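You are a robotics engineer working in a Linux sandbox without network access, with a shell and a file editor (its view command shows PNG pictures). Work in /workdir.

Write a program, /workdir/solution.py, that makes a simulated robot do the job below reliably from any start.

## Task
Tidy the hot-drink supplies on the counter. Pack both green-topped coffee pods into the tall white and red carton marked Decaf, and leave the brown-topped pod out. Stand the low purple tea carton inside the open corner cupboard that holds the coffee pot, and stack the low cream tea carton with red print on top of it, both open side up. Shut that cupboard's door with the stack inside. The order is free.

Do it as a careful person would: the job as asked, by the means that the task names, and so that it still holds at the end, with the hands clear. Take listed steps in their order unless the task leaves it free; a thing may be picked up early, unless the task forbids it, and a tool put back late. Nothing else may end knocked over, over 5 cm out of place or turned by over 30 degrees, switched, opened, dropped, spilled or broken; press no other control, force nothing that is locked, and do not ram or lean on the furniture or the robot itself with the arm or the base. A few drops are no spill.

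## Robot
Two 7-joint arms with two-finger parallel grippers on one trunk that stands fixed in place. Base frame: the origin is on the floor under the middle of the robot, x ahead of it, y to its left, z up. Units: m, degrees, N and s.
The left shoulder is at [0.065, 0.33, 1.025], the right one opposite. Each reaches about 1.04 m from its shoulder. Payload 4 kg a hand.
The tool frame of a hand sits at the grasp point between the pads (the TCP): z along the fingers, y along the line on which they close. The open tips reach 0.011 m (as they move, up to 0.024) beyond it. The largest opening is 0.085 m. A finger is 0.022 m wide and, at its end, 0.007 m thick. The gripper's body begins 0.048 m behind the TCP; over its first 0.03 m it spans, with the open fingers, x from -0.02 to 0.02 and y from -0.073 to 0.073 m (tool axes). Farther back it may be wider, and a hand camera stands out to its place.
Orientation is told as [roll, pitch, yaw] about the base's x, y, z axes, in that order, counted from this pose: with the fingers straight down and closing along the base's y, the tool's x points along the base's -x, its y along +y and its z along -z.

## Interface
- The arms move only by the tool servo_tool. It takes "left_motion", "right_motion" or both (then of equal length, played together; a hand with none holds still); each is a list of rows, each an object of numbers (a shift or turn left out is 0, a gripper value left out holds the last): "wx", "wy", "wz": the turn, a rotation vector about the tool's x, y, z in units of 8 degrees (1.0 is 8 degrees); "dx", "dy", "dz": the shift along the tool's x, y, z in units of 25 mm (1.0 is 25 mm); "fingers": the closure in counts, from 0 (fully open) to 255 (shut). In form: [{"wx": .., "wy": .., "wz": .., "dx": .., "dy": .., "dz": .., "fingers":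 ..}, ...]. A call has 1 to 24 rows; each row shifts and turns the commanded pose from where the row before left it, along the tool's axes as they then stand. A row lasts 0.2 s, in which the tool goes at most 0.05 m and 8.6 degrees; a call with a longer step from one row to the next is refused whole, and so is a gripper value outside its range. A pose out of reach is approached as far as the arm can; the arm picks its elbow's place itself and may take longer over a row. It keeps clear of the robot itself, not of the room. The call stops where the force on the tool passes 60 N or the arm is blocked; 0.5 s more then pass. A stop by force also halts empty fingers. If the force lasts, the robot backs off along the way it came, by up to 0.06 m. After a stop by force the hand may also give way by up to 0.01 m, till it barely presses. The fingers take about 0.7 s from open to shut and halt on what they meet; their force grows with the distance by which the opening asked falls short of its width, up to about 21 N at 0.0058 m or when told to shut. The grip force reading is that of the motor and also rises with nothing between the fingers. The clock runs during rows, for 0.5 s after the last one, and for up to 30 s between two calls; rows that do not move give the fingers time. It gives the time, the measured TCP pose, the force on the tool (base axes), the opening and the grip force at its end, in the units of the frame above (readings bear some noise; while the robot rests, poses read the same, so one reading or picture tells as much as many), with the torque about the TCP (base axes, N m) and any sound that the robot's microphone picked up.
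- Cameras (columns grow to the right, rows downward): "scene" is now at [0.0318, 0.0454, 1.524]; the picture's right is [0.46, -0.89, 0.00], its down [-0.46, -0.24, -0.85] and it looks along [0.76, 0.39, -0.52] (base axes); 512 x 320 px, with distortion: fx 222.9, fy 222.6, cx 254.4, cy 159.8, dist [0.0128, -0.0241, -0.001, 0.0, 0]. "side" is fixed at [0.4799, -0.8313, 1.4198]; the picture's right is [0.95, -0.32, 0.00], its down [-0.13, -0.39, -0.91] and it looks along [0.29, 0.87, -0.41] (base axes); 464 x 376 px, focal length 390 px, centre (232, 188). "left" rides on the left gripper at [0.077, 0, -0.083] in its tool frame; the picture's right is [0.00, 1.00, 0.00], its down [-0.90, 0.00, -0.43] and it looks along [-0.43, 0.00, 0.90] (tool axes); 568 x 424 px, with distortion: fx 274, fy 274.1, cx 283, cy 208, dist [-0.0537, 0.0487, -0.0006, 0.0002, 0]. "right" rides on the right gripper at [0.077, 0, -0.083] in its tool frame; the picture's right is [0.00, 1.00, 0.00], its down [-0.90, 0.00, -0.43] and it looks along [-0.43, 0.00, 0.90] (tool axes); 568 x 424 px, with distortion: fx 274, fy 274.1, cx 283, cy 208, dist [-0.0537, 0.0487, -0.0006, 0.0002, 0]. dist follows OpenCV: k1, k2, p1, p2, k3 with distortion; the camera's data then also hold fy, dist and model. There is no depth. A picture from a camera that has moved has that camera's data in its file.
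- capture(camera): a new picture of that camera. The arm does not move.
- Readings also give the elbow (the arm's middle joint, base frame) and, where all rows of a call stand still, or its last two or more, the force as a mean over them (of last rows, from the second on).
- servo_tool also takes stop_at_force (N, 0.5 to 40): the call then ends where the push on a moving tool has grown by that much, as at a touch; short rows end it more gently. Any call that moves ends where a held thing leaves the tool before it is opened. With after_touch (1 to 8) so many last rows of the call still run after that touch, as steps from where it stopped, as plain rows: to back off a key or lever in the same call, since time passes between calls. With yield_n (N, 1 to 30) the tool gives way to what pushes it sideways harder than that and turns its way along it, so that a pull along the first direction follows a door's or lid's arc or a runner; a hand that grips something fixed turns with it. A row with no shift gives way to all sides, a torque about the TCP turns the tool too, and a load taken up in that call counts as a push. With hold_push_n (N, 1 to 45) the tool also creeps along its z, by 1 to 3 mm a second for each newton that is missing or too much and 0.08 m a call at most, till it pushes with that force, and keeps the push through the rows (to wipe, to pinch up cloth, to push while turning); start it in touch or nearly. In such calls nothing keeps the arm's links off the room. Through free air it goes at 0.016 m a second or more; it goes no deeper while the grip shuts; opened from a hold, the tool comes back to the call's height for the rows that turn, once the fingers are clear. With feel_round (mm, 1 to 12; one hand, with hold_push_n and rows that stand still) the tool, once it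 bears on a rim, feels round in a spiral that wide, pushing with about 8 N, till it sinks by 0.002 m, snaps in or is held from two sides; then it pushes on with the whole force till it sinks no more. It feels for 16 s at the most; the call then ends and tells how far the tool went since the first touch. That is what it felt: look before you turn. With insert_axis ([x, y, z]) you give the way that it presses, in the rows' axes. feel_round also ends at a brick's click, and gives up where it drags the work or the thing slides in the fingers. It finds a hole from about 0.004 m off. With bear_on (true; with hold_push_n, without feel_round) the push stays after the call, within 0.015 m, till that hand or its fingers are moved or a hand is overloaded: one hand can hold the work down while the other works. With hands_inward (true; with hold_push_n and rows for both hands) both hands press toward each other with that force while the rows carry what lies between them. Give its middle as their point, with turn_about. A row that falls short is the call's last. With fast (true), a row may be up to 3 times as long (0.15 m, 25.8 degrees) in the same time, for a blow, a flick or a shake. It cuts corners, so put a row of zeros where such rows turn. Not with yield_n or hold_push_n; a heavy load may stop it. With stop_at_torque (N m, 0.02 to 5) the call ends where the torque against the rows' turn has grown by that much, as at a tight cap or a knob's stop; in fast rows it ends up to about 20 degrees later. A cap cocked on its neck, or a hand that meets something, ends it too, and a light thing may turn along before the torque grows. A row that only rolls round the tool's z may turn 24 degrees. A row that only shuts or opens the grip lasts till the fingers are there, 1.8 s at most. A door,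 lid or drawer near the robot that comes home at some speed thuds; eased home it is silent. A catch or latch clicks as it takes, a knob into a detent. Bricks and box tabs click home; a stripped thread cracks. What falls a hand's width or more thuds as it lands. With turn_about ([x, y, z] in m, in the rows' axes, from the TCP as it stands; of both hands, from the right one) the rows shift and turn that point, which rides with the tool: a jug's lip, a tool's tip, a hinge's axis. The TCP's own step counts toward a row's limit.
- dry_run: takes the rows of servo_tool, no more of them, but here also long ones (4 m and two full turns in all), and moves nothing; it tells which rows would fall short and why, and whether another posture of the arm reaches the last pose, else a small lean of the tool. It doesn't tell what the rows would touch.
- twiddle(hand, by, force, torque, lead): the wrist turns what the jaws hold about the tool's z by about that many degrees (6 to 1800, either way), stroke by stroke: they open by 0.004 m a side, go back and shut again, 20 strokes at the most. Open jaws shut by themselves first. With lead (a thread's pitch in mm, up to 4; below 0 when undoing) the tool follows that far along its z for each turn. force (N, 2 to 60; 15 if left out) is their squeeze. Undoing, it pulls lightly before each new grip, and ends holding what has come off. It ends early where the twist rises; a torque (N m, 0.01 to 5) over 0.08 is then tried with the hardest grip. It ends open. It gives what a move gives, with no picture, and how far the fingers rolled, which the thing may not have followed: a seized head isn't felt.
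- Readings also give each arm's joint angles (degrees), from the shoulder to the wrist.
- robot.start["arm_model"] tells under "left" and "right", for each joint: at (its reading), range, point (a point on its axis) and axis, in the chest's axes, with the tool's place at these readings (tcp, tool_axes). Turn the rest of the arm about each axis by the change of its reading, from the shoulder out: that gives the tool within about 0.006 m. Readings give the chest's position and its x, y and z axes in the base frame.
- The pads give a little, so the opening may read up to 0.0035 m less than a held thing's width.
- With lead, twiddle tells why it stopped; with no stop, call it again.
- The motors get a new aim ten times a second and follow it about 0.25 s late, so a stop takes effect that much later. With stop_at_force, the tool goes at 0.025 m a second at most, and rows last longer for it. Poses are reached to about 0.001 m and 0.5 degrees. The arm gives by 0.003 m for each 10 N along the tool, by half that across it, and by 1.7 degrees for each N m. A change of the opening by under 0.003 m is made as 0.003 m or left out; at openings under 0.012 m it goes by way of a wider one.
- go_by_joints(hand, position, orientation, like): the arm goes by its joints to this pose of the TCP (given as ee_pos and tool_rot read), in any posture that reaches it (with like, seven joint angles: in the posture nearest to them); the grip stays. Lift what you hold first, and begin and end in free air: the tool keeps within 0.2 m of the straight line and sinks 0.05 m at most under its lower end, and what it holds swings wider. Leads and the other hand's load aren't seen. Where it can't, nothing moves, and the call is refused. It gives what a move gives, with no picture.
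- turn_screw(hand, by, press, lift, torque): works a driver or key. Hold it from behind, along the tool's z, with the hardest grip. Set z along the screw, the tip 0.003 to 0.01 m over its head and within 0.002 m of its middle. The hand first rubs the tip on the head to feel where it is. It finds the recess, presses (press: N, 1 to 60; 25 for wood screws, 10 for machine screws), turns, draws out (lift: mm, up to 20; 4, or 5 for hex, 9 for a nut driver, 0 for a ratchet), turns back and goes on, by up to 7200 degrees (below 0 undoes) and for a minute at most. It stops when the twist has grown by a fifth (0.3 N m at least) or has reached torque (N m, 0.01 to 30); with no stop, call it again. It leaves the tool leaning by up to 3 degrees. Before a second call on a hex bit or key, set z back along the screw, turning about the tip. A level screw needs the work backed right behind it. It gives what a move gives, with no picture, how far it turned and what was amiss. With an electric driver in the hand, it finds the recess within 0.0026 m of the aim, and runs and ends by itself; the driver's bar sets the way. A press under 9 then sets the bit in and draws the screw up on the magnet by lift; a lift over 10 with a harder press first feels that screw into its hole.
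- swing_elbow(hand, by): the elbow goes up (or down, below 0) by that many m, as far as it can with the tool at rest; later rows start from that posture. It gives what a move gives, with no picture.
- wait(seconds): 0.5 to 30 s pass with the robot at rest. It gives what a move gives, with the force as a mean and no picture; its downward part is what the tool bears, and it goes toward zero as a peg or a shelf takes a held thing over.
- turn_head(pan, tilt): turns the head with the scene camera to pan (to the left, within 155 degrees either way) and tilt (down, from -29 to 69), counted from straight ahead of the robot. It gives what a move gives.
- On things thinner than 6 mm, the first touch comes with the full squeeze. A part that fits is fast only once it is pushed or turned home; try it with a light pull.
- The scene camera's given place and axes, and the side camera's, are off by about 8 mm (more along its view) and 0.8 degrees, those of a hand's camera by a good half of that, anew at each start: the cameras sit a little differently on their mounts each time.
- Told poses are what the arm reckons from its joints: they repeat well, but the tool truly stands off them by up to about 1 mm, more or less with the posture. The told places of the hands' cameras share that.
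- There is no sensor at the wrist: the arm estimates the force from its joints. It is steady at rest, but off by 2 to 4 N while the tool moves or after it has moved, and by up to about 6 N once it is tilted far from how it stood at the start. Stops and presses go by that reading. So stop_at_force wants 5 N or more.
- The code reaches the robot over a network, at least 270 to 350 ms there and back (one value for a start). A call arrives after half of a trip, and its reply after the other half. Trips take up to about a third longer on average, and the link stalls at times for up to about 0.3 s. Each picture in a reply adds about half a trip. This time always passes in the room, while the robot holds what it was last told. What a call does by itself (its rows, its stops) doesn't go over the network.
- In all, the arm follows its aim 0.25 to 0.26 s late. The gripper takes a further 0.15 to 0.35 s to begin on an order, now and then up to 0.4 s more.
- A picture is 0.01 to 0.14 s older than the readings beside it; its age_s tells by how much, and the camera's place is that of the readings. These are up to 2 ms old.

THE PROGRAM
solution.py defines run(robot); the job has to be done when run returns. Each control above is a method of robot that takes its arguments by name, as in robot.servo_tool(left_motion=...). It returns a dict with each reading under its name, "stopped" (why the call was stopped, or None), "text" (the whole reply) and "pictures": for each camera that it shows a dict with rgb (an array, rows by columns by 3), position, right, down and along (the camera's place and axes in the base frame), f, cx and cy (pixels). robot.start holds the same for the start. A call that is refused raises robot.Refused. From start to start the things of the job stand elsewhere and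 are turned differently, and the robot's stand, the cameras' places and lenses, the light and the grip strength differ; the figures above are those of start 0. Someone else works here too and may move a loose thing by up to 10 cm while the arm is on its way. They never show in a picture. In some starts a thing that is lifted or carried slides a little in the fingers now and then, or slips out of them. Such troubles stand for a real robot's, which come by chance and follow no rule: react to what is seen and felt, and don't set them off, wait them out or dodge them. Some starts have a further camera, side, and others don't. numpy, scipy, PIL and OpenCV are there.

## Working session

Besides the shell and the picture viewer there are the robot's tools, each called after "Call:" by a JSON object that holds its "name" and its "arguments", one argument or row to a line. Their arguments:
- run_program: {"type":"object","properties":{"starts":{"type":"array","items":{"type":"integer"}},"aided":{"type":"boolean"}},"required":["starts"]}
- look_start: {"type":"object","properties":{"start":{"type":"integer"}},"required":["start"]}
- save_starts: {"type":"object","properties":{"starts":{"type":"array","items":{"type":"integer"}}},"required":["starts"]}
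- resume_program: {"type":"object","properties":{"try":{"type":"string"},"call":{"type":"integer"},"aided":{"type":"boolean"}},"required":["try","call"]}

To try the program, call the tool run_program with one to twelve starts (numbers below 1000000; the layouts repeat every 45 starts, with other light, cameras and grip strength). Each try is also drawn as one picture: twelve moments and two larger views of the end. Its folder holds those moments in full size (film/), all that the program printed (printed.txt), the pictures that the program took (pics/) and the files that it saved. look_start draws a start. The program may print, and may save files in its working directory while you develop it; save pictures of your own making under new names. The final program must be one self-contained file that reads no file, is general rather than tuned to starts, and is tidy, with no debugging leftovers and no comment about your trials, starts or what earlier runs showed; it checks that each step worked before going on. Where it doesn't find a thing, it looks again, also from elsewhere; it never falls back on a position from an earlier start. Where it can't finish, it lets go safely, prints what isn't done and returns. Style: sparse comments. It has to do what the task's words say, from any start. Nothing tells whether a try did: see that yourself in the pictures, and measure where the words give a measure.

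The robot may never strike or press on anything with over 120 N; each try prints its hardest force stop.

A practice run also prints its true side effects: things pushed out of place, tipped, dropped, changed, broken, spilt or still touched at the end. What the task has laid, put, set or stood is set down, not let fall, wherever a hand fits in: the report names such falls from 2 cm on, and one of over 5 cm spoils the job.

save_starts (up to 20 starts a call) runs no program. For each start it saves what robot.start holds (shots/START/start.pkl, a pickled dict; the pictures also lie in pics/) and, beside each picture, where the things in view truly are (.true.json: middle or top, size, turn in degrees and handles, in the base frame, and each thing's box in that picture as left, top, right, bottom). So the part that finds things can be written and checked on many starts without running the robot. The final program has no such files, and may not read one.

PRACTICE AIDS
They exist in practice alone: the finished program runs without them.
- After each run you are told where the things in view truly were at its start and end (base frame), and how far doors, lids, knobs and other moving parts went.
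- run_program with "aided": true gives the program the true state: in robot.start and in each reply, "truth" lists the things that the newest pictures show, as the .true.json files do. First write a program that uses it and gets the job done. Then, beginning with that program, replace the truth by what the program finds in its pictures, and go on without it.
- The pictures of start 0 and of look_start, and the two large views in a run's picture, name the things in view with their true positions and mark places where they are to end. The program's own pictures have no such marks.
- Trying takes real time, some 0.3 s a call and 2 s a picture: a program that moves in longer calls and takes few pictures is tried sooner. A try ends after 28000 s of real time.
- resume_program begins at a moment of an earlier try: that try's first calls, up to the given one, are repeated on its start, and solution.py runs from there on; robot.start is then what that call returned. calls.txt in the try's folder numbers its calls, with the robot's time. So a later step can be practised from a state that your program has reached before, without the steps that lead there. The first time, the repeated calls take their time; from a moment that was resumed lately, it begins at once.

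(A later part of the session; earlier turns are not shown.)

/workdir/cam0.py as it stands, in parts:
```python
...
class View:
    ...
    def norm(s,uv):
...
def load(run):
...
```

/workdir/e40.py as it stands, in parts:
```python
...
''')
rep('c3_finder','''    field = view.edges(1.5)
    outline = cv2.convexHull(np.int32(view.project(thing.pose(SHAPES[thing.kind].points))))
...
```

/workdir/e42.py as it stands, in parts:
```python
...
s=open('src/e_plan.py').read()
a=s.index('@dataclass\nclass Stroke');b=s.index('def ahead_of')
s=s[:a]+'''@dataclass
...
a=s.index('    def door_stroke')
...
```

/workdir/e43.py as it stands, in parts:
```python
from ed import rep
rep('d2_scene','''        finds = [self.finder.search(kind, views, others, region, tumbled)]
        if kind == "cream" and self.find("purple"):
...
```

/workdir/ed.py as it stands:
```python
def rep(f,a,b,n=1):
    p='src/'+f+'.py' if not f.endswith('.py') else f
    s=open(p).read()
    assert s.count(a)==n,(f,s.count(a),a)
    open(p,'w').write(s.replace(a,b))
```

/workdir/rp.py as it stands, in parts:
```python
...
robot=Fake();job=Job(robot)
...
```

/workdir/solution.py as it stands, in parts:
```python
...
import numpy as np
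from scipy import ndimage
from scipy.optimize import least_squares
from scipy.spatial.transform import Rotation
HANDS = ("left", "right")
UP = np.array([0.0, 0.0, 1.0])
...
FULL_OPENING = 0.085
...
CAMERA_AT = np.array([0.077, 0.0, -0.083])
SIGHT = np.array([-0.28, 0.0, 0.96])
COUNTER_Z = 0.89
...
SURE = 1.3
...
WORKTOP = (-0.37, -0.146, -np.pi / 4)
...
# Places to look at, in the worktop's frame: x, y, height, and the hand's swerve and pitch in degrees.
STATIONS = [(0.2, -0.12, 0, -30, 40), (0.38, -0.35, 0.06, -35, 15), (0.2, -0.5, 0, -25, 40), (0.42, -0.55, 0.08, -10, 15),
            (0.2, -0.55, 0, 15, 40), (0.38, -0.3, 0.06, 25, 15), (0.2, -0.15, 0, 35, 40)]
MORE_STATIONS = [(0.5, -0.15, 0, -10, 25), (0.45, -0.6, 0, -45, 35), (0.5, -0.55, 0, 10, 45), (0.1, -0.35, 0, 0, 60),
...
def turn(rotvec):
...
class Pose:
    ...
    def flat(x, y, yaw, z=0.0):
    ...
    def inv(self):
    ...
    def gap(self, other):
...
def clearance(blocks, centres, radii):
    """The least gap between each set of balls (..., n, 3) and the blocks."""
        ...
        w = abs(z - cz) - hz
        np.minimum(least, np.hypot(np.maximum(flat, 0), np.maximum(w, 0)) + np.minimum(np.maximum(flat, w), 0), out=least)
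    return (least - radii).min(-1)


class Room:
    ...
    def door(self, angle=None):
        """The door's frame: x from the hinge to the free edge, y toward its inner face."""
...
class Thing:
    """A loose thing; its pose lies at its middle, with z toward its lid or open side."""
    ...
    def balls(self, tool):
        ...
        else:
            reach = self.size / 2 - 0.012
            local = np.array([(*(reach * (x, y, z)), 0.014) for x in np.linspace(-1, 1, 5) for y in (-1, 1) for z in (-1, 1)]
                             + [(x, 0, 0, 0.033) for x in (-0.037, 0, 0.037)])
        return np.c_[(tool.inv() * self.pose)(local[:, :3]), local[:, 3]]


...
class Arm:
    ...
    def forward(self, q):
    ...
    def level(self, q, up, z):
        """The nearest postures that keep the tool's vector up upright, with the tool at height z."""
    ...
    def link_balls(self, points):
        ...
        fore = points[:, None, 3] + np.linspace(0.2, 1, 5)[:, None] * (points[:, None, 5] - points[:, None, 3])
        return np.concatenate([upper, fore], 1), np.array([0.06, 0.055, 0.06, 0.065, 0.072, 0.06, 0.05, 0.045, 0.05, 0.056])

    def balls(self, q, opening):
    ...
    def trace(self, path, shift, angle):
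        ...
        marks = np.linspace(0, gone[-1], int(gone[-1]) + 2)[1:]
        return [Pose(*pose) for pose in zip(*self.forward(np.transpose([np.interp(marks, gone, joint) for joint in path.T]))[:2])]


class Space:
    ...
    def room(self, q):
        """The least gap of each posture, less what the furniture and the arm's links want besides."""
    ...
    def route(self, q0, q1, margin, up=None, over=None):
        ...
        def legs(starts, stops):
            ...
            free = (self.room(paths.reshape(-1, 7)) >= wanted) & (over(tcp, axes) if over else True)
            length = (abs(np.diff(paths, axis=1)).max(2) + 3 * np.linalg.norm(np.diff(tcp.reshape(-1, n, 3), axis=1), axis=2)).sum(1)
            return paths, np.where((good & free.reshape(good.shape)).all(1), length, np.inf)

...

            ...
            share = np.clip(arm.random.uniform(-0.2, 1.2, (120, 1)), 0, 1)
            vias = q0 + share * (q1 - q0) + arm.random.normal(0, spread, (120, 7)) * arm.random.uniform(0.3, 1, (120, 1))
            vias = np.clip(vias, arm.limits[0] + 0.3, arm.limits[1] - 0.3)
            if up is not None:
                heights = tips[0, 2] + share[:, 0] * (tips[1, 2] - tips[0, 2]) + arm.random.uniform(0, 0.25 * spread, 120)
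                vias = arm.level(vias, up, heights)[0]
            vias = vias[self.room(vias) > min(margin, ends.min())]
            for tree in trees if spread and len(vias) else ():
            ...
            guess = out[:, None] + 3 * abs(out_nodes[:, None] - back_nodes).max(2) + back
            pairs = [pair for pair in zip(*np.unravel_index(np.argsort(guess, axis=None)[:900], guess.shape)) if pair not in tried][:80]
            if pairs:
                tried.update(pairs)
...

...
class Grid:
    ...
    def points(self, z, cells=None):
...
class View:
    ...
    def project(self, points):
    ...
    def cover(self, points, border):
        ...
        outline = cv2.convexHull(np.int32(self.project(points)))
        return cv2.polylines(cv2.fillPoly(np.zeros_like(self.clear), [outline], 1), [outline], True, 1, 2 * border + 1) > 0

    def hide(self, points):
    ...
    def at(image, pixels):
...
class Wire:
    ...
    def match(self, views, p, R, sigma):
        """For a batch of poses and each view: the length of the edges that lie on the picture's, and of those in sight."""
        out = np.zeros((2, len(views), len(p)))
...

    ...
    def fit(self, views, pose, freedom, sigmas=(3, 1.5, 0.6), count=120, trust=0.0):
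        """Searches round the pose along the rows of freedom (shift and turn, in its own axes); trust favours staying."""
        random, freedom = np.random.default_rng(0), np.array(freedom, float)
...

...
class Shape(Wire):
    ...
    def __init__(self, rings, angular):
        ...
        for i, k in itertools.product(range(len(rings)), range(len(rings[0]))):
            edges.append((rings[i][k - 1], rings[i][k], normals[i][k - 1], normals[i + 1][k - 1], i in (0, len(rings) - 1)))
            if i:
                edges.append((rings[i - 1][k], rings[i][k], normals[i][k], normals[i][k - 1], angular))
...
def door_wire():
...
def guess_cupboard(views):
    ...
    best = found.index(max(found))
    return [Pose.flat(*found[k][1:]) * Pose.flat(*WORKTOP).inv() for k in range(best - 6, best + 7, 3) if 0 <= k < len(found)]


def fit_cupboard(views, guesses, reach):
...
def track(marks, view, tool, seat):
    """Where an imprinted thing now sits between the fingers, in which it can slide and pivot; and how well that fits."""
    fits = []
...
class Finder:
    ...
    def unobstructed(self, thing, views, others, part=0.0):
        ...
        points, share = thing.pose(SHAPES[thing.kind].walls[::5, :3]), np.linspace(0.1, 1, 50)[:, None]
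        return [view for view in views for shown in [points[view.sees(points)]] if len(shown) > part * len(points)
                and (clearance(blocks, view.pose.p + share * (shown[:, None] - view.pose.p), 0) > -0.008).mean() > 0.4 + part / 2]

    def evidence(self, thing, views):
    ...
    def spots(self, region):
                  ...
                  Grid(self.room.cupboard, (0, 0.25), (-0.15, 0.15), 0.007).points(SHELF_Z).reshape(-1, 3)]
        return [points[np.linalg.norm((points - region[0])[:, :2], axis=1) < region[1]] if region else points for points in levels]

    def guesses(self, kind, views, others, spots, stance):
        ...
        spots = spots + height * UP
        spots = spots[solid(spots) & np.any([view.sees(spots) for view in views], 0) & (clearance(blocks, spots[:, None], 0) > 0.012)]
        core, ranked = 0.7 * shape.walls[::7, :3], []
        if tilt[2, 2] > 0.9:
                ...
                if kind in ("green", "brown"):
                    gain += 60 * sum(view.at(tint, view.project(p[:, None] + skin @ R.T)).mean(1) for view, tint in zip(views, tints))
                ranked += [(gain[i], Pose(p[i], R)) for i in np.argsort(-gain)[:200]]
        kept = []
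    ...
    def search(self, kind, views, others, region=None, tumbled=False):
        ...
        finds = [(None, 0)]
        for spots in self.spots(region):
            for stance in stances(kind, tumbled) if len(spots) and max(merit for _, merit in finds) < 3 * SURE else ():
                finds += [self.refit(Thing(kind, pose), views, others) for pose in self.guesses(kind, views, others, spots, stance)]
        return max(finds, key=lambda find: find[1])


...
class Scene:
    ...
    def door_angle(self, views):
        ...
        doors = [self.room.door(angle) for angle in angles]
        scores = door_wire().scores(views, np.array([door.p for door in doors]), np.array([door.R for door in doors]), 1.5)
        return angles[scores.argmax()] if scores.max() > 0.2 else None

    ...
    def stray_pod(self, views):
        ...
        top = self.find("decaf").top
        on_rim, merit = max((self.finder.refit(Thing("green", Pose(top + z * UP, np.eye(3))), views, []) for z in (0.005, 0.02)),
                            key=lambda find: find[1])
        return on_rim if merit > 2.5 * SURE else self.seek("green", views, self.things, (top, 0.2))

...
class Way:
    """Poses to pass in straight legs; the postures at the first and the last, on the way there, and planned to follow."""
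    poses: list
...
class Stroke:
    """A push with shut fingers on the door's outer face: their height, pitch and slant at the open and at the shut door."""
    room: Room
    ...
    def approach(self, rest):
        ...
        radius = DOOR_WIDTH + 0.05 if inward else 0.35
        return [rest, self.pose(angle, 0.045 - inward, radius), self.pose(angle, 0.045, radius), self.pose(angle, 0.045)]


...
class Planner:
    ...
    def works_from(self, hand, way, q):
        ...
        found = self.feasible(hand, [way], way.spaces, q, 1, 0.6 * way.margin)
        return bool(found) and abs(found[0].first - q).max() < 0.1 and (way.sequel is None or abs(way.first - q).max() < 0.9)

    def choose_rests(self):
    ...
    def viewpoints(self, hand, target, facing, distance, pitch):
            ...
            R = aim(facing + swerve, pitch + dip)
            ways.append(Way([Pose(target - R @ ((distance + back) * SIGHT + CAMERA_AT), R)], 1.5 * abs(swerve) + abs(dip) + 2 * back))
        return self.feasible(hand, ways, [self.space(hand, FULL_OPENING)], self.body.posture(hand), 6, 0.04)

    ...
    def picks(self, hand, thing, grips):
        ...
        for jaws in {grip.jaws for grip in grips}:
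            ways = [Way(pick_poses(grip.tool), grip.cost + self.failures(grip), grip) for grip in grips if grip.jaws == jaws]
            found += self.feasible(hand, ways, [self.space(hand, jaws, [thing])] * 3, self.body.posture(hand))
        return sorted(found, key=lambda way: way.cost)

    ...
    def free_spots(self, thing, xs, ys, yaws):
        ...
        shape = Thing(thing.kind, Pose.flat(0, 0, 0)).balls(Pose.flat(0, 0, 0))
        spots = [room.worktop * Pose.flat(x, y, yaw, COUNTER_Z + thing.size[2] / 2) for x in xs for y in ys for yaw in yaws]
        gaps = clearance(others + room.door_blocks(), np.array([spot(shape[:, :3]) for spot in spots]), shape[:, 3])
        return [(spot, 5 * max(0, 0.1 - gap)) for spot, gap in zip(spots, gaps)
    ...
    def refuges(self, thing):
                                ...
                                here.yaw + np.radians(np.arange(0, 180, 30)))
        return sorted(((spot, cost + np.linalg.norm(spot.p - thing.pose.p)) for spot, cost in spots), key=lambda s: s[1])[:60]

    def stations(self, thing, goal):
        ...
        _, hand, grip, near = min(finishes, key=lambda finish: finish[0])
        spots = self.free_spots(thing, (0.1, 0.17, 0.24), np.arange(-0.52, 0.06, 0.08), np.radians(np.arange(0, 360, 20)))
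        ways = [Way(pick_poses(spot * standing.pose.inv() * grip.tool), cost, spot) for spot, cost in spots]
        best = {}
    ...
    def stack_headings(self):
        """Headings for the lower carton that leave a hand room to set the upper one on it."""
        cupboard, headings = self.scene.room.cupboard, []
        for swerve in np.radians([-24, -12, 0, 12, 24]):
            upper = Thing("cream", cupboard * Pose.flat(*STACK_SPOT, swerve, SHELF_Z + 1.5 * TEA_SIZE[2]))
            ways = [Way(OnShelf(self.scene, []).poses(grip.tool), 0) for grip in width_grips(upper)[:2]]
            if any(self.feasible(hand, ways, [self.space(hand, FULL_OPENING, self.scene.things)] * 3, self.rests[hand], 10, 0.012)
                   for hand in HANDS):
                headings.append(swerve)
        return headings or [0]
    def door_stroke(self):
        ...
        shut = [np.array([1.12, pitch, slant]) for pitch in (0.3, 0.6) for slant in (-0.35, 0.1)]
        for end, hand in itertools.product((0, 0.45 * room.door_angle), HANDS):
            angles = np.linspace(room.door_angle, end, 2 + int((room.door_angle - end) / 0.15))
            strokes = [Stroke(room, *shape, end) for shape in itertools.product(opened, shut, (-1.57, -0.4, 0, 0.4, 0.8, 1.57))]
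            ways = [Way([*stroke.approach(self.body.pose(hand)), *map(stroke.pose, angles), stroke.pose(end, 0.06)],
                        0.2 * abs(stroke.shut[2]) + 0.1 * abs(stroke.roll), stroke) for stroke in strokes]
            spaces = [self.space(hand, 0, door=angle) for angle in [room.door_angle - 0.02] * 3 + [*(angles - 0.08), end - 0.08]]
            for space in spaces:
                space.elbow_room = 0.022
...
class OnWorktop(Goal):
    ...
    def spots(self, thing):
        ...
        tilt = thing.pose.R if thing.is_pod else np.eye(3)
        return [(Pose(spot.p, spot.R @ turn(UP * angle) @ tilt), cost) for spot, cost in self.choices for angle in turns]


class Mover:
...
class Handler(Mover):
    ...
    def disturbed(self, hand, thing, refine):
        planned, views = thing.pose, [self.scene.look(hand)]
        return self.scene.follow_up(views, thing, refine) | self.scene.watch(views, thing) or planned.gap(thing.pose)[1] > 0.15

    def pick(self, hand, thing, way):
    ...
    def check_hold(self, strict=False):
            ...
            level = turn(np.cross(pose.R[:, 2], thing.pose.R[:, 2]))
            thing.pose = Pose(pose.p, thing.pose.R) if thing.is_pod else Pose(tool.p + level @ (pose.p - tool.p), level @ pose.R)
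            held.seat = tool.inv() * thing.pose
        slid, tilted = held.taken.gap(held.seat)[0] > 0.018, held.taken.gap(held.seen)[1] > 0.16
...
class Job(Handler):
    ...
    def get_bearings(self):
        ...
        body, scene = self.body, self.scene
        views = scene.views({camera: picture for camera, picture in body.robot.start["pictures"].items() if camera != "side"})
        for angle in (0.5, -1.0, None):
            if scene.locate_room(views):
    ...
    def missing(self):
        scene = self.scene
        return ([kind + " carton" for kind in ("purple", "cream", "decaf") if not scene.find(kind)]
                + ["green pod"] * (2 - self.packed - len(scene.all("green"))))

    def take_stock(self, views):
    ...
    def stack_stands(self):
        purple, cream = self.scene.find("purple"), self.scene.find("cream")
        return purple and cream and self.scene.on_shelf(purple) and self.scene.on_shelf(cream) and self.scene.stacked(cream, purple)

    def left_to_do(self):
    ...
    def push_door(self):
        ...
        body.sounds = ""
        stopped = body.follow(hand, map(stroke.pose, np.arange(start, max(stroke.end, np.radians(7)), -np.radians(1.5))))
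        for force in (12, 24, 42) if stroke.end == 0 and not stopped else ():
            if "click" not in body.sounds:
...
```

```bash
cd /workdir; cp -r src src_bak1; python3 - <<'E'
from ed import rep
rep('a_geom','from scipy import ndimage\n','')
rep('a_geom','''STATIONS = [(0.2, -0.12, 0, -30, 40), (0.38, -0.35, 0.06, -35, 15), (0.2, -0.5, 0, -25, 40), (0.42, -0.55, 0.08, -10, 15),
            (0.2, -0.55, 0, 15, 40), (0.38, -0.3, 0.06, 25, 15), (0.2, -0.15, 0, 35, 40)]''',
'''STATIONS = [(0.2, -0.12, 0, -30, 40), (0.38, -0.35, 0.06, -35, 15), (0.2, -0.5, 0, -25, 40),
            (0.42, -0.55, 0.08, -10, 15), (0.2, -0.55, 0, 15, 40), (0.38, -0.3, 0.06, 25, 15), (0.2, -0.15, 0, 35, 40)]''')
rep('a_geom','''        np.minimum(least, np.hypot(np.maximum(flat, 0), np.maximum(w, 0)) + np.minimum(np.maximum(flat, w), 0), out=least)
''','''        gap = np.hypot(np.maximum(flat, 0), np.maximum(w, 0)) + np.minimum(np.maximum(flat, w), 0)
        np.minimum(least, gap, out=least)
''')
rep('a_geom','''            reach = self.size / 2 - 0.012
            local = np.array([(*(reach * (x, y, z)), 0.014) for x in np.linspace(-1, 1, 5) for y in (-1, 1) for z in (-1, 1)]
''','''            edges = itertools.product(np.linspace(-1, 1, 5), (-1, 1), (-1, 1))
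            local = np.array([(*((self.size / 2 - 0.012) * edge), 0.014) for edge in edges]
''')
rep('b_arm','''        return np.concatenate([upper, fore], 1), np.array([0.06, 0.055, 0.06, 0.065, 0.072, 0.06, 0.05, 0.045, 0.05, 0.056])
''','''        radii = np.array([0.06, 0.055, 0.06, 0.065, 0.072, 0.06, 0.05, 0.045, 0.05, 0.056])
        return np.concatenate([upper, fore], 1), radii
''')
rep('b_arm','''        return [Pose(*pose) for pose in zip(*self.forward(np.transpose([np.interp(marks, gone, joint) for joint in path.T]))[:2])]
''','''        p, R, _, _ = self.forward(np.transpose([np.interp(marks, gone, joint) for joint in path.T]))
        return list(map(Pose, p, R))
''')
rep('b_arm','''            length = (abs(np.diff(paths, axis=1)).max(2) + 3 * np.linalg.norm(np.diff(tcp.reshape(-1, n, 3), axis=1), axis=2)).sum(1)
''','''            strides = np.linalg.norm(np.diff(tcp.reshape(-1, n, 3), axis=1), axis=2)
            length = (abs(np.diff(paths, axis=1)).max(2) + 3 * strides).sum(1)
''')
rep('b_arm','''            vias = q0 + share * (q1 - q0) + arm.random.normal(0, spread, (120, 7)) * arm.random.uniform(0.3, 1, (120, 1))
            vias = np.clip(vias, arm.limits[0] + 0.3, arm.limits[1] - 0.3)
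            if up is not None:
                heights = tips[0, 2] + share[:, 0] * (tips[1, 2] - tips[0, 2]) + arm.random.uniform(0, 0.25 * spread, 120)
                vias = arm.level(vias, up, heights)[0]
''','''            scatter = arm.random.normal(0, spread, (120, 7)) * arm.random.uniform(0.3, 1, (120, 1))
            vias = np.clip(q0 + share * (q1 - q0) + scatter, arm.limits[0] + 0.3, arm.limits[1] - 0.3)
            if up is not None:
                heights = tips[0, 2] + share[:, 0] * (tips[1, 2] - tips[0, 2])
                vias = arm.level(vias, up, heights + arm.random.uniform(0, 0.25 * spread, 120))[0]
''')
rep('b_arm','''            pairs = [pair for pair in zip(*np.unravel_index(np.argsort(guess, axis=None)[:900], guess.shape)) if pair not in tried][:80]
''','''            shortest = zip(*np.unravel_index(np.argsort(guess, axis=None)[:900], guess.shape))
            pairs = [pair for pair in shortest if pair not in tried][:80]
''')
rep('c1_view','''        return cv2.polylines(cv2.fillPoly(np.zeros_like(self.clear), [outline], 1), [outline], True, 1, 2 * border + 1) > 0
''','''        filled = cv2.fillPoly(np.zeros_like(self.clear), [outline], 1)
        return cv2.polylines(filled, [outline], True, 1, 2 * border + 1) > 0
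''')
rep('c2_fit',"For a batch of poses and each view: the length of the edges that lie on the picture's, and of those in sight.","For each view and pose: the length of the edges that lie on the picture's, and of those in sight.")
rep('c2_fit',"Searches round the pose along the rows of freedom (shift and turn, in its own axes); trust favours staying.","Searches round the pose along the rows of freedom (shift and turn, its own axes); trust favours staying.")
rep('c2_fit','''            edges.append((rings[i][k - 1], rings[i][k], normals[i][k - 1], normals[i + 1][k - 1], i in (0, len(rings) - 1)))
''','''            is_rim = i in (0, len(rings) - 1)
            edges.append((rings[i][k - 1], rings[i][k], normals[i][k - 1], normals[i + 1][k - 1], is_rim))
''')
rep('c2_fit','''    return [Pose.flat(*found[k][1:]) * Pose.flat(*WORKTOP).inv() for k in range(best - 6, best + 7, 3) if 0 <= k < len(found)]
''','''    return [Pose.flat(*found[k][1:]) * Pose.flat(*WORKTOP).inv()
            for k in range(best - 6, best + 7, 3) if 0 <= k < len(found)]
''')
rep('c3_finder',"Where an imprinted thing now sits between the fingers, in which it can slide and pivot; and how well that fits.","Where an imprinted thing, which can slide and pivot, now sits between the fingers; and how well that fits.")
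rep('c3_finder','''        return [view for view in views for shown in [points[view.sees(points)]] if len(shown) > part * len(points)
                and (clearance(blocks, view.pose.p + share * (shown[:, None] - view.pose.p), 0) > -0.008).mean() > 0.4 + part / 2]
''','''
        def takes_in(view):
            eye, shown = view.pose.p, points[view.sees(points)]
            if len(shown) <= part * len(points):
                return False
            return (clearance(blocks, eye + share * (shown[:, None] - eye), 0) > -0.008).mean() > 0.4 + part / 2
        return list(filter(takes_in, views))
''')
rep('c3_finder','''        return [points[np.linalg.norm((points - region[0])[:, :2], axis=1) < region[1]] if region else points for points in levels]
''','''        if region:
            return [points[np.linalg.norm((points - region[0])[:, :2], axis=1) < region[1]] for points in levels]
        return levels
''')
rep('c3_finder','''        spots = spots[solid(spots) & np.any([view.sees(spots) for view in views], 0) & (clearance(blocks, spots[:, None], 0) > 0.012)]
''','''        in_sight = np.any([view.sees(spots) for view in views], 0)
        spots = spots[solid(spots) & in_sight & (clearance(blocks, spots[:, None], 0) > 0.012)]
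''')
rep('c3_finder','''                    gain += 60 * sum(view.at(tint, view.project(p[:, None] + skin @ R.T)).mean(1) for view, tint in zip(views, tints))
''','''                    points = p[:, None] + skin @ R.T
                    gain += 60 * sum(view.at(tint, view.project(points)).mean(1) for view, tint in zip(views, tints))
''')
rep('c3_finder','''        for spots in self.spots(region):
            for stance in stances(kind, tumbled) if len(spots) and max(merit for _, merit in finds) < 3 * SURE else ():
                finds += [self.refit(Thing(kind, pose), views, others) for pose in self.guesses(kind, views, others, spots, stance)]
''','''        for spots in self.spots(region):
            if len(spots) and max(merit for _, merit in finds) < 3 * SURE:
                finds += [self.refit(Thing(kind, pose), views, others) for stance in stances(kind, tumbled)
                          for pose in self.guesses(kind, views, others, spots, stance)]
''')
rep('d2_scene','''        scores = door_wire().scores(views, np.array([door.p for door in doors]), np.array([door.R for door in doors]), 1.5)
''','''        p, R = np.array([door.p for door in doors]), np.array([door.R for door in doors])
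        scores = door_wire().scores(views, p, R, 1.5)
''')
rep('d2_scene','''        on_rim, merit = max((self.finder.refit(Thing("green", Pose(top + z * UP, np.eye(3))), views, []) for z in (0.005, 0.02)),
                            key=lambda find: find[1])
''','''        finds = [self.finder.refit(Thing("green", Pose(top + z * UP, np.eye(3))), views, []) for z in (0.005, 0.02)]
        on_rim, merit = max(finds, key=lambda find: find[1])
''')
rep('e_plan',"Poses to pass in straight legs; the postures at the first and the last, on the way there, and planned to follow.","Poses to pass in straight legs; the postures at its ends, on the way to it, and for the step after it.")
rep('e_plan',"A push with shut fingers on the door's outer face: their height, pitch and slant at the open and at the shut door.","A push with shut fingers on the door's outer face: their height, pitch and slant with the door open and shut.")
rep('e_plan','''        return [rest, self.pose(angle, 0.045 - inward, radius), self.pose(angle, 0.045, radius), self.pose(angle, 0.045)]
''','''        beside, beyond = (self.pose(angle, gap, radius) for gap in (0.045 - inward, 0.045))
        return [rest, beside, beyond, self.pose(angle, 0.045)]
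''')
rep('e_plan','''        return bool(found) and abs(found[0].first - q).max() < 0.1 and (way.sequel is None or abs(way.first - q).max() < 0.9)
''','''        suits_sequel = way.sequel is None or abs(way.first - q).max() < 0.9
        return bool(found) and abs(found[0].first - q).max() < 0.1 and suits_sequel
''')
rep('e_plan','''            ways.append(Way([Pose(target - R @ ((distance + back) * SIGHT + CAMERA_AT), R)], 1.5 * abs(swerve) + abs(dip) + 2 * back))
''','''            tool = Pose(target - R @ ((distance + back) * SIGHT + CAMERA_AT), R)
            ways.append(Way([tool], 1.5 * abs(swerve) + abs(dip) + 2 * back))
''')
rep('e_plan','''            ways = [Way(pick_poses(grip.tool), grip.cost + self.failures(grip), grip) for grip in grips if grip.jaws == jaws]
''','''            ways = [Way(pick_poses(grip.tool), grip.cost + self.failures(grip), grip)
                    for grip in grips if grip.jaws == jaws]
''')
rep('e_plan','''        spots = [room.worktop * Pose.flat(x, y, yaw, COUNTER_Z + thing.size[2] / 2) for x in xs for y in ys for yaw in yaws]
''','''        height = COUNTER_Z + thing.size[2] / 2
        spots = [room.worktop * Pose.flat(x, y, yaw, height) for x, y, yaw in itertools.product(xs, ys, yaws)]
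''')
rep('e_plan','''        return sorted(((spot, cost + np.linalg.norm(spot.p - thing.pose.p)) for spot, cost in spots), key=lambda s: s[1])[:60]
''','''        spots = [(spot, cost + np.linalg.norm(spot.p - thing.pose.p)) for spot, cost in spots]
        return sorted(spots, key=lambda choice: choice[1])[:60]
''')
rep('e_plan','''        spots = self.free_spots(thing, (0.1, 0.17, 0.24), np.arange(-0.52, 0.06, 0.08), np.radians(np.arange(0, 360, 20)))
''','''        yaws = np.radians(np.arange(0, 360, 20))
        spots = self.free_spots(thing, (0.1, 0.17, 0.24), np.arange(-0.52, 0.06, 0.08), yaws)
''')
rep('e_plan','''        cupboard, headings = self.scene.room.cupboard, []
''','''        cupboard, headings = self.scene.room.cupboard, []
        spaces = {hand: [self.space(hand, FULL_OPENING, self.scene.things)] * 3 for hand in HANDS}
''')
rep('e_plan','''            if any(self.feasible(hand, ways, [self.space(hand, FULL_OPENING, self.scene.things)] * 3, self.rests[hand], 10, 0.012)
                   for hand in HANDS):
''','''            if any(self.feasible(hand, ways, spaces[hand], self.rests[hand], 10, 0.012) for hand in HANDS):
''')
rep('e_plan','''        for end, hand in itertools.product((0, 0.45 * room.door_angle), HANDS):
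''','''        rolls = (-1.57, -0.4, 0, 0.4, 0.8, 1.57)
        for end, hand in itertools.product((0, 0.45 * room.door_angle), HANDS):
''')
rep('e_plan','itertools.product(opened, shut, (-1.57, -0.4, 0, 0.4, 0.8, 1.57))]','itertools.product(opened, shut, rolls)]')
rep('e_plan','''            spaces = [self.space(hand, 0, door=angle) for angle in [room.door_angle - 0.02] * 3 + [*(angles - 0.08), end - 0.08]]
''','''            doors = [room.door_angle - 0.02] * 3 + [*(angles - 0.08), end - 0.08]
            spaces = [self.space(hand, 0, door=angle) for angle in doors]
''')
rep('f_goals','''        return [(Pose(spot.p, spot.R @ turn(UP * angle) @ tilt), cost) for spot, cost in self.choices for angle in turns]
''','''        return [(Pose(spot.p, spot.R @ turn(UP * angle) @ tilt), cost)
                for spot, cost in self.choices for angle in turns]
''')
rep('g_job','''        return self.scene.follow_up(views, thing, refine) | self.scene.watch(views, thing) or planned.gap(thing.pose)[1] > 0.15
''','''        moved = self.scene.follow_up(views, thing, refine)
        return self.scene.watch(views, thing) or moved or planned.gap(thing.pose)[1] > 0.15
''')
rep('g_job','''            thing.pose = Pose(pose.p, thing.pose.R) if thing.is_pod else Pose(tool.p + level @ (pose.p - tool.p), level @ pose.R)
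''','''            levelled = Pose(tool.p + level @ (pose.p - tool.p), level @ pose.R)
            thing.pose = Pose(pose.p, thing.pose.R) if thing.is_pod else levelled
''')
rep('g_job','''        views = scene.views({camera: picture for camera, picture in body.robot.start["pictures"].items() if camera != "side"})
''','''        pictures = body.robot.start["pictures"]
        views = scene.views({camera: pictures[camera] for camera in pictures if camera != "side"})
''')
rep('g_job','''        purple, cream = self.scene.find("purple"), self.scene.find("cream")
        return purple and cream and self.scene.on_shelf(purple) and self.scene.on_shelf(cream) and self.scene.stacked(cream, purple)
''','''        scene = self.scene
        purple, cream = scene.find("purple"), scene.find("cream")
        return purple and cream and scene.on_shelf(purple) and scene.on_shelf(cream) and scene.stacked(cream, purple)
''')
rep('g_job','''        stopped = body.follow(hand, map(stroke.pose, np.arange(start, max(stroke.end, np.radians(7)), -np.radians(1.5))))
''','''        angles = np.arange(start, max(stroke.end, np.radians(7)), -np.radians(1.5))
        stopped = body.follow(hand, map(stroke.pose, angles))
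''')
E
awk 'length>120{print FILENAME":"FNR": "$0}' src/*.py; cat src/*.py > solution.py; python3 -c "import solution"; grep -c ndimage solution.py; wc solution.py; cat rp.py
```

```text
0
  2054  11864 101428 solution.py
"""replay: python rp.py run [stop_call] ; with PROF=1 profiles. Leaves job in globals for `exec`ed extra script."""
import os,sys,pickle,time
os.environ['OMP_NUM_THREADS']=os.environ['OPENBLAS_NUM_THREADS']='1'
RUN=sys.argv[1];STOP=int(sys.argv[2]) if len(sys.argv)>2 else 10**9
exec(compile(open(RUN+'/solution.py').read(),RUN+'/solution.py','exec'))
class Stop(BaseException): pass
class Fake:
    class Refused(Exception): pass
    def __init__(s):
        s.start=pickle.load(open(RUN+'/start.pkl','rb'));s.L=pickle.load(open(RUN+'/log.pkl','rb'));s.i=0
    def __getattr__(s,name):
        if name.startswith('_'): raise AttributeError(name)
        def f(**a):
            if s.i>=min(STOP,len(s.L)): raise Stop()
            c,r=s.L[s.i]
            if c!=name: print('DIVERGED',s.i,c,name);raise Stop()
            s.i+=1;return {k:v for k,v in r.items() if k!='args'}
        return f
robot=Fake();job=Job(robot)
def go():
    try: job.tidy()
    except Stop: pass
if os.environ.get('PROF'):
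    import cProfile,pstats
    cProfile.run('go()','/tmp/prof');pstats.Stats('/tmp/prof').sort_stats('cumulative').print_stats("solution.py",60)
else: go()
if len(sys.argv)>3: exec(open(sys.argv[3]).read())
```

```bash
cd /workdir; cat > rp2.py <<'E'
import os,sys,pickle,json
os.environ['OMP_NUM_THREADS']=os.environ['OPENBLAS_NUM_THREADS']='1'
RUN=sys.argv[1]
exec(compile(open('solution.py').read(),'solution.py','exec'))
class Stop(BaseException): pass
def flat(a):
    if isinstance(a,dict): return [x for k in sorted(a) for x in flat(a[k])]
    if isinstance(a,(list,tuple)): return [x for k in a for x in flat(k)]
    return [] if isinstance(a,str) else [float(a)]
class Fake:
    class Refused(Exception): pass
    def __init__(s):
        s.start=pickle.load(open(RUN+'/start.pkl','rb'));s.L=pickle.load(open(RUN+'/log.pkl','rb'));s.i=0;s.worst=0
    def __getattr__(s,name):
        if name.startswith('_'): raise AttributeError(name)
        def f(**a):
            c,r=s.L[s.i];x,y=flat(a),flat(r['args'])
            if c!=name or len(x)!=len(y): print('DIVERGED',s.i,c,name);raise Stop()
            s.worst=max([s.worst]+[abs(u-v) for u,v in zip(x,y)])
            s.i+=1;return {k:v for k,v in r.items() if k not in('args','truth')}
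        return f
robot=Fake()
try: run(robot)
except Stop: pass
print(RUN,robot.i,len(robot.L),robot.worst)
E
(timeout 570 python3 rp2.py runs/027_start76 &  timeout 570 python3 rp2.py runs/028_start81; wait)
```

```text
the right arm was stopped (right hand): the held thing left the tool; the commanded pose is now the measured one
Done.
runs/028_start81 214 214 0
the right hand was stopped in row 5 (right hand): the held thing left the tool; the commanded pose is now the measured one
the cream carton has slipped out of the fingers
Done.
runs/027_start76 245 245 0
```

Call:
{"name": "run_program", "arguments": {
  "starts": [101,108,115,122,129,136]
}}

```text
start 101: the program ran to its end; ended at 457 s after 177 calls; force stops 0; side effects: none; picture: runs/030_start101/film.png
truly, at the start (base frame, m): decaf coffee pod middle [0.605, -0.221, 0.91], turned 51.0 degrees; coffee pod box middle [0.765, -0.075, 0.965], turned -80.0 degrees; decaf coffee pod middle [0.573, -0.309, 0.91], turned -135.0 degrees; tea box middle [0.904, 0.038, 0.929], turned -25.0 degrees; appliance garage top [0.757, 0.774, 0.91], turned -45.0 degrees; tea box middle [0.809, 0.215, 0.929], turned -90.0 degrees; appliance garage door middle [0.338, 0.635, 1.098], turned to 95.0 degrees (shut 0.0, open 95.0); microwave stop button middle [0.282, 0.597, 1.385], slid to -0.0 (shut 0.0, open 0.002); microwave start button middle [0.326, 0.597, 1.385], slid to -0.0 (shut 0.0, open 0.002)
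truly, at the end (base frame, m): decaf coffee pod middle [0.754, -0.075, 0.913], turned 75.0 degrees; coffee pod box middle [0.765, -0.075, 0.965], turned -80.0 degrees; decaf coffee pod middle [0.766, -0.071, 0.953], turned 163.0 degrees; tea box middle [0.738, 0.681, 0.947], turned 46.0 degrees; appliance garage top [0.757, 0.774, 0.91], turned -45.0 degrees; tea box middle [0.732, 0.676, 1.027], turned -135.0 degrees; appliance garage door middle [0.616, 0.633, 1.098], turned to -0.0 degrees (shut 0.0, open 95.0); microwave start button middle [0.326, 0.597, 1.385], slid to -0.0 (shut 0.0, open 0.002); microwave stop button middle [0.282, 0.597, 1.385], slid to -0.0 (shut 0.0, open 0.002); microwave door middle [0.024, 0.613, 1.5], turned to 0.0 degrees (shut 0.0, open 100.0)
truly, parts that move: appliance garage door turns from 0 (shut) to 95 (open) degrees: 95 at the start, -0 to 95 on the way, -0 at the end; microwave stop button slides from 0 (shut) to 2 (open) mm: -0 at the start, -0 to -0 on the way, -0 at the end; microwave start button slides from 0 (shut) to 2 (open) mm: -0 at the start, -0 to -0 on the way, -0 at the end; utensil cabinet top drawer slides from 0 (shut) to 390 (open) mm: 0 at the start, 0 to 0 on the way, 0 at the end; microwave door turns from 0 (shut) to 100 (open) degrees: 0 at the start, 0 to 0 on the way, 0 at the end; gas range front left knob turns from 0 (shut) to 160 (open) degrees: 0 at the start, 0 to 0 on the way, 0 at the end; corner cabinet drawer slides from 0 (shut) to 380 (open) mm: 0 at the start, 0 to 0 on the way, 0 at the end; utensil cabinet middle drawer slides from 0 (shut) to 390 (open) mm: 0 at the start, 0 to 0 on the way, 0 at the end
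Done.

start 108: the program ran to its end; ended at 451 s after 175 calls; force stops 0; side effects: none; picture: runs/030_start108/film.png
truly, at the start (base frame, m): decaf coffee pod middle [0.572, -0.005, 0.91], turned -113.0 degrees; coffee pod box middle [0.824, -0.124, 0.965], turned 61.0 degrees; decaf coffee pod middle [0.692, -0.35, 0.91], turned 60.0 degrees; tea box middle [0.883, 0.136, 0.929], turned -142.0 degrees; appliance garage top [0.757, 0.774, 0.91], turned -45.0 degrees; tea box middle [0.69, 0.118, 0.929], turned 14.0 degrees; appliance garage door middle [0.338, 0.635, 1.098], turned to 95.0 degrees (shut 0.0, open 95.0); microwave stop button middle [0.282, 0.597, 1.385], slid to -0.0 (shut 0.0, open 0.002); microwave start button middle [0.326, 0.597, 1.385], slid to -0.0 (shut 0.0, open 0.002); microwave time dial middle [0.304, 0.588, 1.507], turned to 0.0 degrees (shut 0.0, open 330.0)
truly, at the end (base frame, m): decaf coffee pod middle [0.818, -0.124, 0.913], turned -113.0 degrees; coffee pod box middle [0.824, -0.124, 0.965], turned 61.0 degrees; decaf coffee pod middle [0.819, -0.135, 0.953], turned 155.0 degrees; tea box middle [0.736, 0.675, 0.947], turned -136.0 degrees; appliance garage top [0.757, 0.774, 0.91], turned -45.0 degrees; tea box middle [0.736, 0.674, 1.028], turned 43.0 degrees; appliance garage door middle [0.616, 0.633, 1.098], turned to -0.0 degrees (shut 0.0, open 95.0); microwave start button middle [0.326, 0.597, 1.385], slid to -0.0 (shut 0.0, open 0.002); microwave stop button middle [0.282, 0.597, 1.385], slid to -0.0 (shut 0.0, open 0.002); microwave time dial middle [0.304, 0.588, 1.507], turned to 0.0 degrees (shut 0.0, open 330.0)
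truly, parts that move: appliance garage door turns from 0 (shut) to 95 (open) degrees: 95 at the start, -0 to 95 on the way, -0 at the end; microwave stop button slides from 0 (shut) to 2 (open) mm: -0 at the start, -0 to -0 on the way, -0 at the end; microwave start button slides from 0 (shut) to 2 (open) mm: -0 at the start, -0 to -0 on the way, -0 at the end; microwave time dial turns from 0 (shut) to 330 (open) degrees: 0 at the start, 0 to 0 on the way, 0 at the end; utensil cabinet top drawer slides from 0 (shut) to 390 (open) mm: 0 at the start, 0 to 0 on the way, 0 at the end; microwave door turns from 0 (shut) to 100 (open) degrees: 0 at the start, 0 to 0 on the way, 0 at the end; corner cabinet drawer slides from 0 (shut) to 380 (open) mm: 0 at the start, 0 to 0 on the way, 0 at the end; utensil cabinet middle drawer slides from 0 (shut) to 390 (open) mm: 0 at the start, 0 to 0 on the way, 0 at the end
Done.

start 115: the program ran to its end; ended at 431 s after 165 calls; force stops 0; side effects: none; picture: runs/030_start115/film.png
truly, at the start (base frame, m): decaf coffee pod middle [0.665, -0.001, 0.91], turned -125.0 degrees; coffee pod box middle [0.898, -0.047, 0.965], turned 72.0 degrees; decaf coffee pod middle [0.569, -0.124, 0.91], turned 33.0 degrees; tea box middle [0.883, 0.246, 0.929], turned -160.0 degrees; appliance garage top [0.807, 0.824, 0.91], turned -45.0 degrees; tea box middle [0.602, 0.273, 0.929], turned -17.0 degrees; appliance garage door middle [0.388, 0.685, 1.098], turned to 95.0 degrees (shut 0.0, open 95.0); microwave stop button middle [0.332, 0.647, 1.385], slid to -0.0 (shut 0.0, open 0.002); microwave start button middle [0.376, 0.647, 1.385], slid to -0.0 (shut 0.0, open 0.002); microwave time dial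 middle [0.354, 0.638, 1.507], turned to 0.0 degrees (shut 0.0, open 330.0)
truly, at the end (base frame, m): decaf coffee pod middle [0.885, -0.051, 0.913], turned -158.0 degrees; coffee pod box middle [0.898, -0.047, 0.965], turned 72.0 degrees; decaf coffee pod middle [0.902, -0.046, 0.952], turned 114.0 degrees; tea box middle [0.784, 0.729, 0.947], turned -135.0 degrees; appliance garage top [0.807, 0.824, 0.91], turned -45.0 degrees; tea box middle [0.782, 0.728, 1.028], turned 45.0 degrees; appliance garage door middle [0.666, 0.683, 1.098], turned to -0.0 degrees (shut 0.0, open 95.0); microwave stop button middle [0.332, 0.647, 1.385], slid to -0.0 (shut 0.0, open 0.002); microwave start button middle [0.376, 0.647, 1.385], slid to -0.0 (shut 0.0, open 0.002); microwave time dial middle [0.354, 0.638, 1.507], turned to 0.0 degrees (shut 0.0, open 330.0)
truly, parts that move: appliance garage door turns from 0 (shut) to 95 (open) degrees: 95 at the start, -0 to 95 on the way, -0 at the end; microwave stop button slides from 0 (shut) to 2 (open) mm: -0 at the start, -0 to -0 on the way, -0 at the end; microwave start button slides from 0 (shut) to 2 (open) mm: -0 at the start, -0 to -0 on the way, -0 at the end; microwave time dial turns from 0 (shut) to 330 (open) degrees: 0 at the start, 0 to 0 on the way, 0 at the end; utensil cabinet top drawer slides from 0 (shut) to 390 (open) mm: 0 at the start, 0 to 0 on the way, 0 at the end; gas range front left knob turns from 0 (shut) to 160 (open) degrees: 0 at the start, 0 to 0 on the way, 0 at the end; corner cabinet drawer slides from 0 (shut) to 380 (open) mm: 0 at the start, 0 to 0 on the way, 0 at the end; utensil cabinet middle drawer slides from 0 (shut) to 390 (open) mm: 0 at the start, 0 to 0 on the way,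 0 at the end
Done.

start 122: the program ran to its end; ended at 429 s after 160 calls; force stops 0; side effects: none; picture: runs/030_start122/film.png
truly, at the start (base frame, m): decaf coffee pod middle [0.699, -0.092, 0.91], turned -3.0 degrees; coffee pod box middle [0.792, -0.364, 0.965], turned 171.0 degrees; decaf coffee pod middle [0.811, -0.15, 0.91], turned 34.0 degrees; tea box middle [0.841, 0.092, 0.929], turned 165.0 degrees; appliance garage top [0.757, 0.774, 0.91], turned -45.0 degrees; tea box middle [0.589, -0.062, 0.929], turned -92.0 degrees; appliance garage door middle [0.338, 0.635, 1.098], turned to 95.0 degrees (shut 0.0, open 95.0); microwave start button middle [0.326, 0.597, 1.385], slid to -0.0 (shut 0.0, open 0.002); microwave stop button middle [0.282, 0.597, 1.385], slid to -0.0 (shut 0.0, open 0.002); microwave time dial middle [0.304, 0.588, 1.507], turned to 0.0 degrees (shut 0.0, open 330.0)
truly, at the end (base frame, m): decaf coffee pod middle [0.784, -0.368, 0.953], turned -10.0 degrees; coffee pod box middle [0.792, -0.364, 0.965], turned 171.0 degrees; decaf coffee pod middle [0.794, -0.372, 0.913], turned 32.0 degrees; tea box middle [0.733, 0.673, 0.947], turned -136.0 degrees; appliance garage top [0.757, 0.774, 0.91], turned -45.0 degrees; tea box middle [0.733, 0.673, 1.028], turned 45.0 degrees; appliance garage door middle [0.616, 0.633, 1.098], turned to -0.0 degrees (shut 0.0, open 95.0); microwave start button middle [0.326, 0.597, 1.385], slid to -0.0 (shut 0.0, open 0.002); microwave stop button middle [0.282, 0.597, 1.385], slid to -0.0 (shut 0.0, open 0.002); microwave time dial middle [0.304, 0.588, 1.507], turned to 0.0 degrees (shut 0.0, open 330.0)
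truly, parts that move: appliance garage door turns from 0 (shut) to 95 (open) degrees: 95 at the start, -0 to 95 on the way, -0 at the end; microwave start button slides from 0 (shut) to 2 (open) mm: -0 at the start, -0 to -0 on the way, -0 at the end; microwave stop button slides from 0 (shut) to 2 (open) mm: -0 at the start, -0 to -0 on the way, -0 at the end; microwave time dial turns from 0 (shut) to 330 (open) degrees: 0 at the start, 0 to 0 on the way, 0 at the end; utensil cabinet top drawer slides from 0 (shut) to 390 (open) mm: 0 at the start, 0 to 0 on the way, 0 at the end; gas range front left knob turns from 0 (shut) to 160 (open) degrees: 0 at the start, 0 to 0 on the way, 0 at the end; corner cabinet drawer slides from 0 (shut) to 380 (open) mm: 0 at the start, 0 to 0 on the way, 0 at the end; utensil cabinet middle drawer slides from 0 (shut) to 390 (open) mm: 0 at the start, 0 to 0 on the way, 0 at the end
Done.

start 129: the program ran to its end; ended at 560 s after 223 calls; force stops 0; side effects: none; picture: runs/030_start129/film.png
truly, at the start (base frame, m): decaf coffee pod middle [0.566, 0.172, 0.91], turned -81.0 degrees; coffee pod box middle [0.917, -0.174, 0.965], turned -1.0 degrees; decaf coffee pod middle [0.576, -0.278, 0.91], turned -114.0 degrees; tea box middle [0.821, 0.103, 0.929], turned 60.0 degrees; appliance garage top [0.757, 0.824, 0.91], turned -45.0 degrees; tea box middle [0.622, 0.25, 0.929], turned -2.0 degrees; appliance garage door middle [0.338, 0.685, 1.098], turned to 95.0 degrees (shut 0.0, open 95.0); microwave start button middle [0.326, 0.647, 1.385], slid to -0.0 (shut 0.0, open 0.002); microwave stop button middle [0.282, 0.647, 1.385], slid to -0.0 (shut 0.0, open 0.002); microwave time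 dial middle [0.304, 0.638, 1.507], turned to 0.0 degrees (shut 0.0, open 330.0)
truly, at the end (base frame, m): decaf coffee pod middle [0.928, -0.172, 0.953], turned -143.0 degrees; coffee pod box middle [0.917, -0.174, 0.965], turned -1.0 degrees; decaf coffee pod middle [0.91, -0.176, 0.913], turned -147.0 degrees; tea box middle [0.731, 0.727, 0.947], turned 46.0 degrees; appliance garage top [0.757, 0.824, 0.91], turned -45.0 degrees; tea box middle [0.735, 0.729, 1.028], turned 45.0 degrees; appliance garage door middle [0.616, 0.683, 1.098], turned to -0.0 degrees (shut 0.0, open 95.0); microwave start button middle [0.326, 0.647, 1.385], slid to -0.0 (shut 0.0, open 0.002); microwave stop button middle [0.282, 0.647, 1.385], slid to -0.0 (shut 0.0, open 0.002); microwave time dial middle [0.304, 0.638, 1.507], turned to 0.0 degrees (shut 0.0, open 330.0)
truly, parts that move: appliance garage door turns from 0 (shut) to 95 (open) degrees: 95 at the start, -0 to 95 on the way, -0 at the end; microwave start button slides from 0 (shut) to 2 (open) mm: -0 at the start, -0 to -0 on the way, -0 at the end; microwave stop button slides from 0 (shut) to 2 (open) mm: -0 at the start, -0 to -0 on the way, -0 at the end; microwave time dial turns from 0 (shut) to 330 (open) degrees: 0 at the start, 0 to 0 on the way, 0 at the end; utensil cabinet top drawer slides from 0 (shut) to 390 (open) mm: 0 at the start, 0 to 0 on the way, 0 at the end; gas range front left knob turns from 0 (shut) to 160 (open) degrees: 0 at the start, 0 to 0 on the way, 0 at the end; corner cabinet drawer slides from 0 (shut) to 380 (open) mm: 0 at the start, 0 to 0 on the way, 0 at the end; utensil cabinet middle drawer slides from 0 (shut) to 390 (open) mm: 0 at the start, 0 to 0 on the way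, 0 at the end
there is no way to carry the green pod
Done.

start 136: the program ran to its end; ended at 440 s after 161 calls; force stops 0; side effects: none; picture: runs/030_start136/film.png
truly, at the start (base frame, m): decaf coffee pod middle [0.548, -0.235, 0.91], turned -140.0 degrees; coffee pod box middle [0.903, -0.041, 0.965], turned 73.0 degrees; decaf coffee pod middle [0.841, -0.26, 0.91], turned -67.0 degrees; tea box middle [0.887, 0.144, 0.929], turned 170.0 degrees; appliance garage top [0.757, 0.724, 0.91], turned -45.0 degrees; tea box middle [0.657, 0.002, 0.929], turned 133.0 degrees; appliance garage door middle [0.338, 0.585, 1.098], turned to 95.0 degrees (shut 0.0, open 95.0); microwave stop button middle [0.282, 0.547, 1.385], slid to -0.0 (shut 0.0, open 0.002); microwave start button middle [0.326, 0.547, 1.385], slid to -0.0 (shut 0.0, open 0.002); microwave time dial middle [0.304, 0.538, 1.507], turned to 0.0 degrees (shut 0.0, open 330.0)
truly, at the end (base frame, m): decaf coffee pod middle [0.889, -0.053, 0.953], turned -96.0 degrees; coffee pod box middle [0.904, -0.041, 0.965], turned 73.0 degrees; decaf coffee pod middle [0.899, -0.037, 0.913], turned -50.0 degrees; tea box middle [0.733, 0.625, 0.947], turned -135.0 degrees; appliance garage top [0.757, 0.724, 0.91], turned -45.0 degrees; tea box middle [0.725, 0.618, 1.027], turned -135.0 degrees; appliance garage door middle [0.616, 0.583, 1.098], turned to -0.0 degrees (shut 0.0, open 95.0); microwave start button middle [0.326, 0.547, 1.385], slid to -0.0 (shut 0.0, open 0.002); microwave stop button middle [0.282, 0.547, 1.385], slid to -0.0 (shut 0.0, open 0.002); microwave time dial middle [0.304, 0.538, 1.507], turned to 0.0 degrees (shut 0.0, open 330.0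); microwave door middle [0.024, 0.563, 1.5], turned to 0.0 degrees (shut 0.0, open 100.0)
truly, parts that move: appliance garage door turns from 0 (shut) to 95 (open) degrees: 95 at the start, -0 to 95 on the way, -0 at the end; microwave stop button slides from 0 (shut) to 2 (open) mm: -0 at the start, -0 to -0 on the way, -0 at the end; microwave start button slides from 0 (shut) to 2 (open) mm: -0 at the start, -0 to -0 on the way, -0 at the end; microwave time dial turns from 0 (shut) to 330 (open) degrees: 0 at the start, 0 to 0 on the way, 0 at the end; utensil cabinet top drawer slides from 0 (shut) to 390 (open) mm: 0 at the start, 0 to 0 on the way, 0 at the end; microwave door turns from 0 (shut) to 100 (open) degrees: 0 at the start, 0 to 0 on the way, 0 at the end; gas range front left knob turns from 0 (shut) to 160 (open) degrees: 0 at the start, 0 to 0 on the way, 0 at the end; corner cabinet drawer slides from 0 (shut) to 380 (open) mm: 0 at the start, 0 to 0 on the way, 0 at the end
Done.
```

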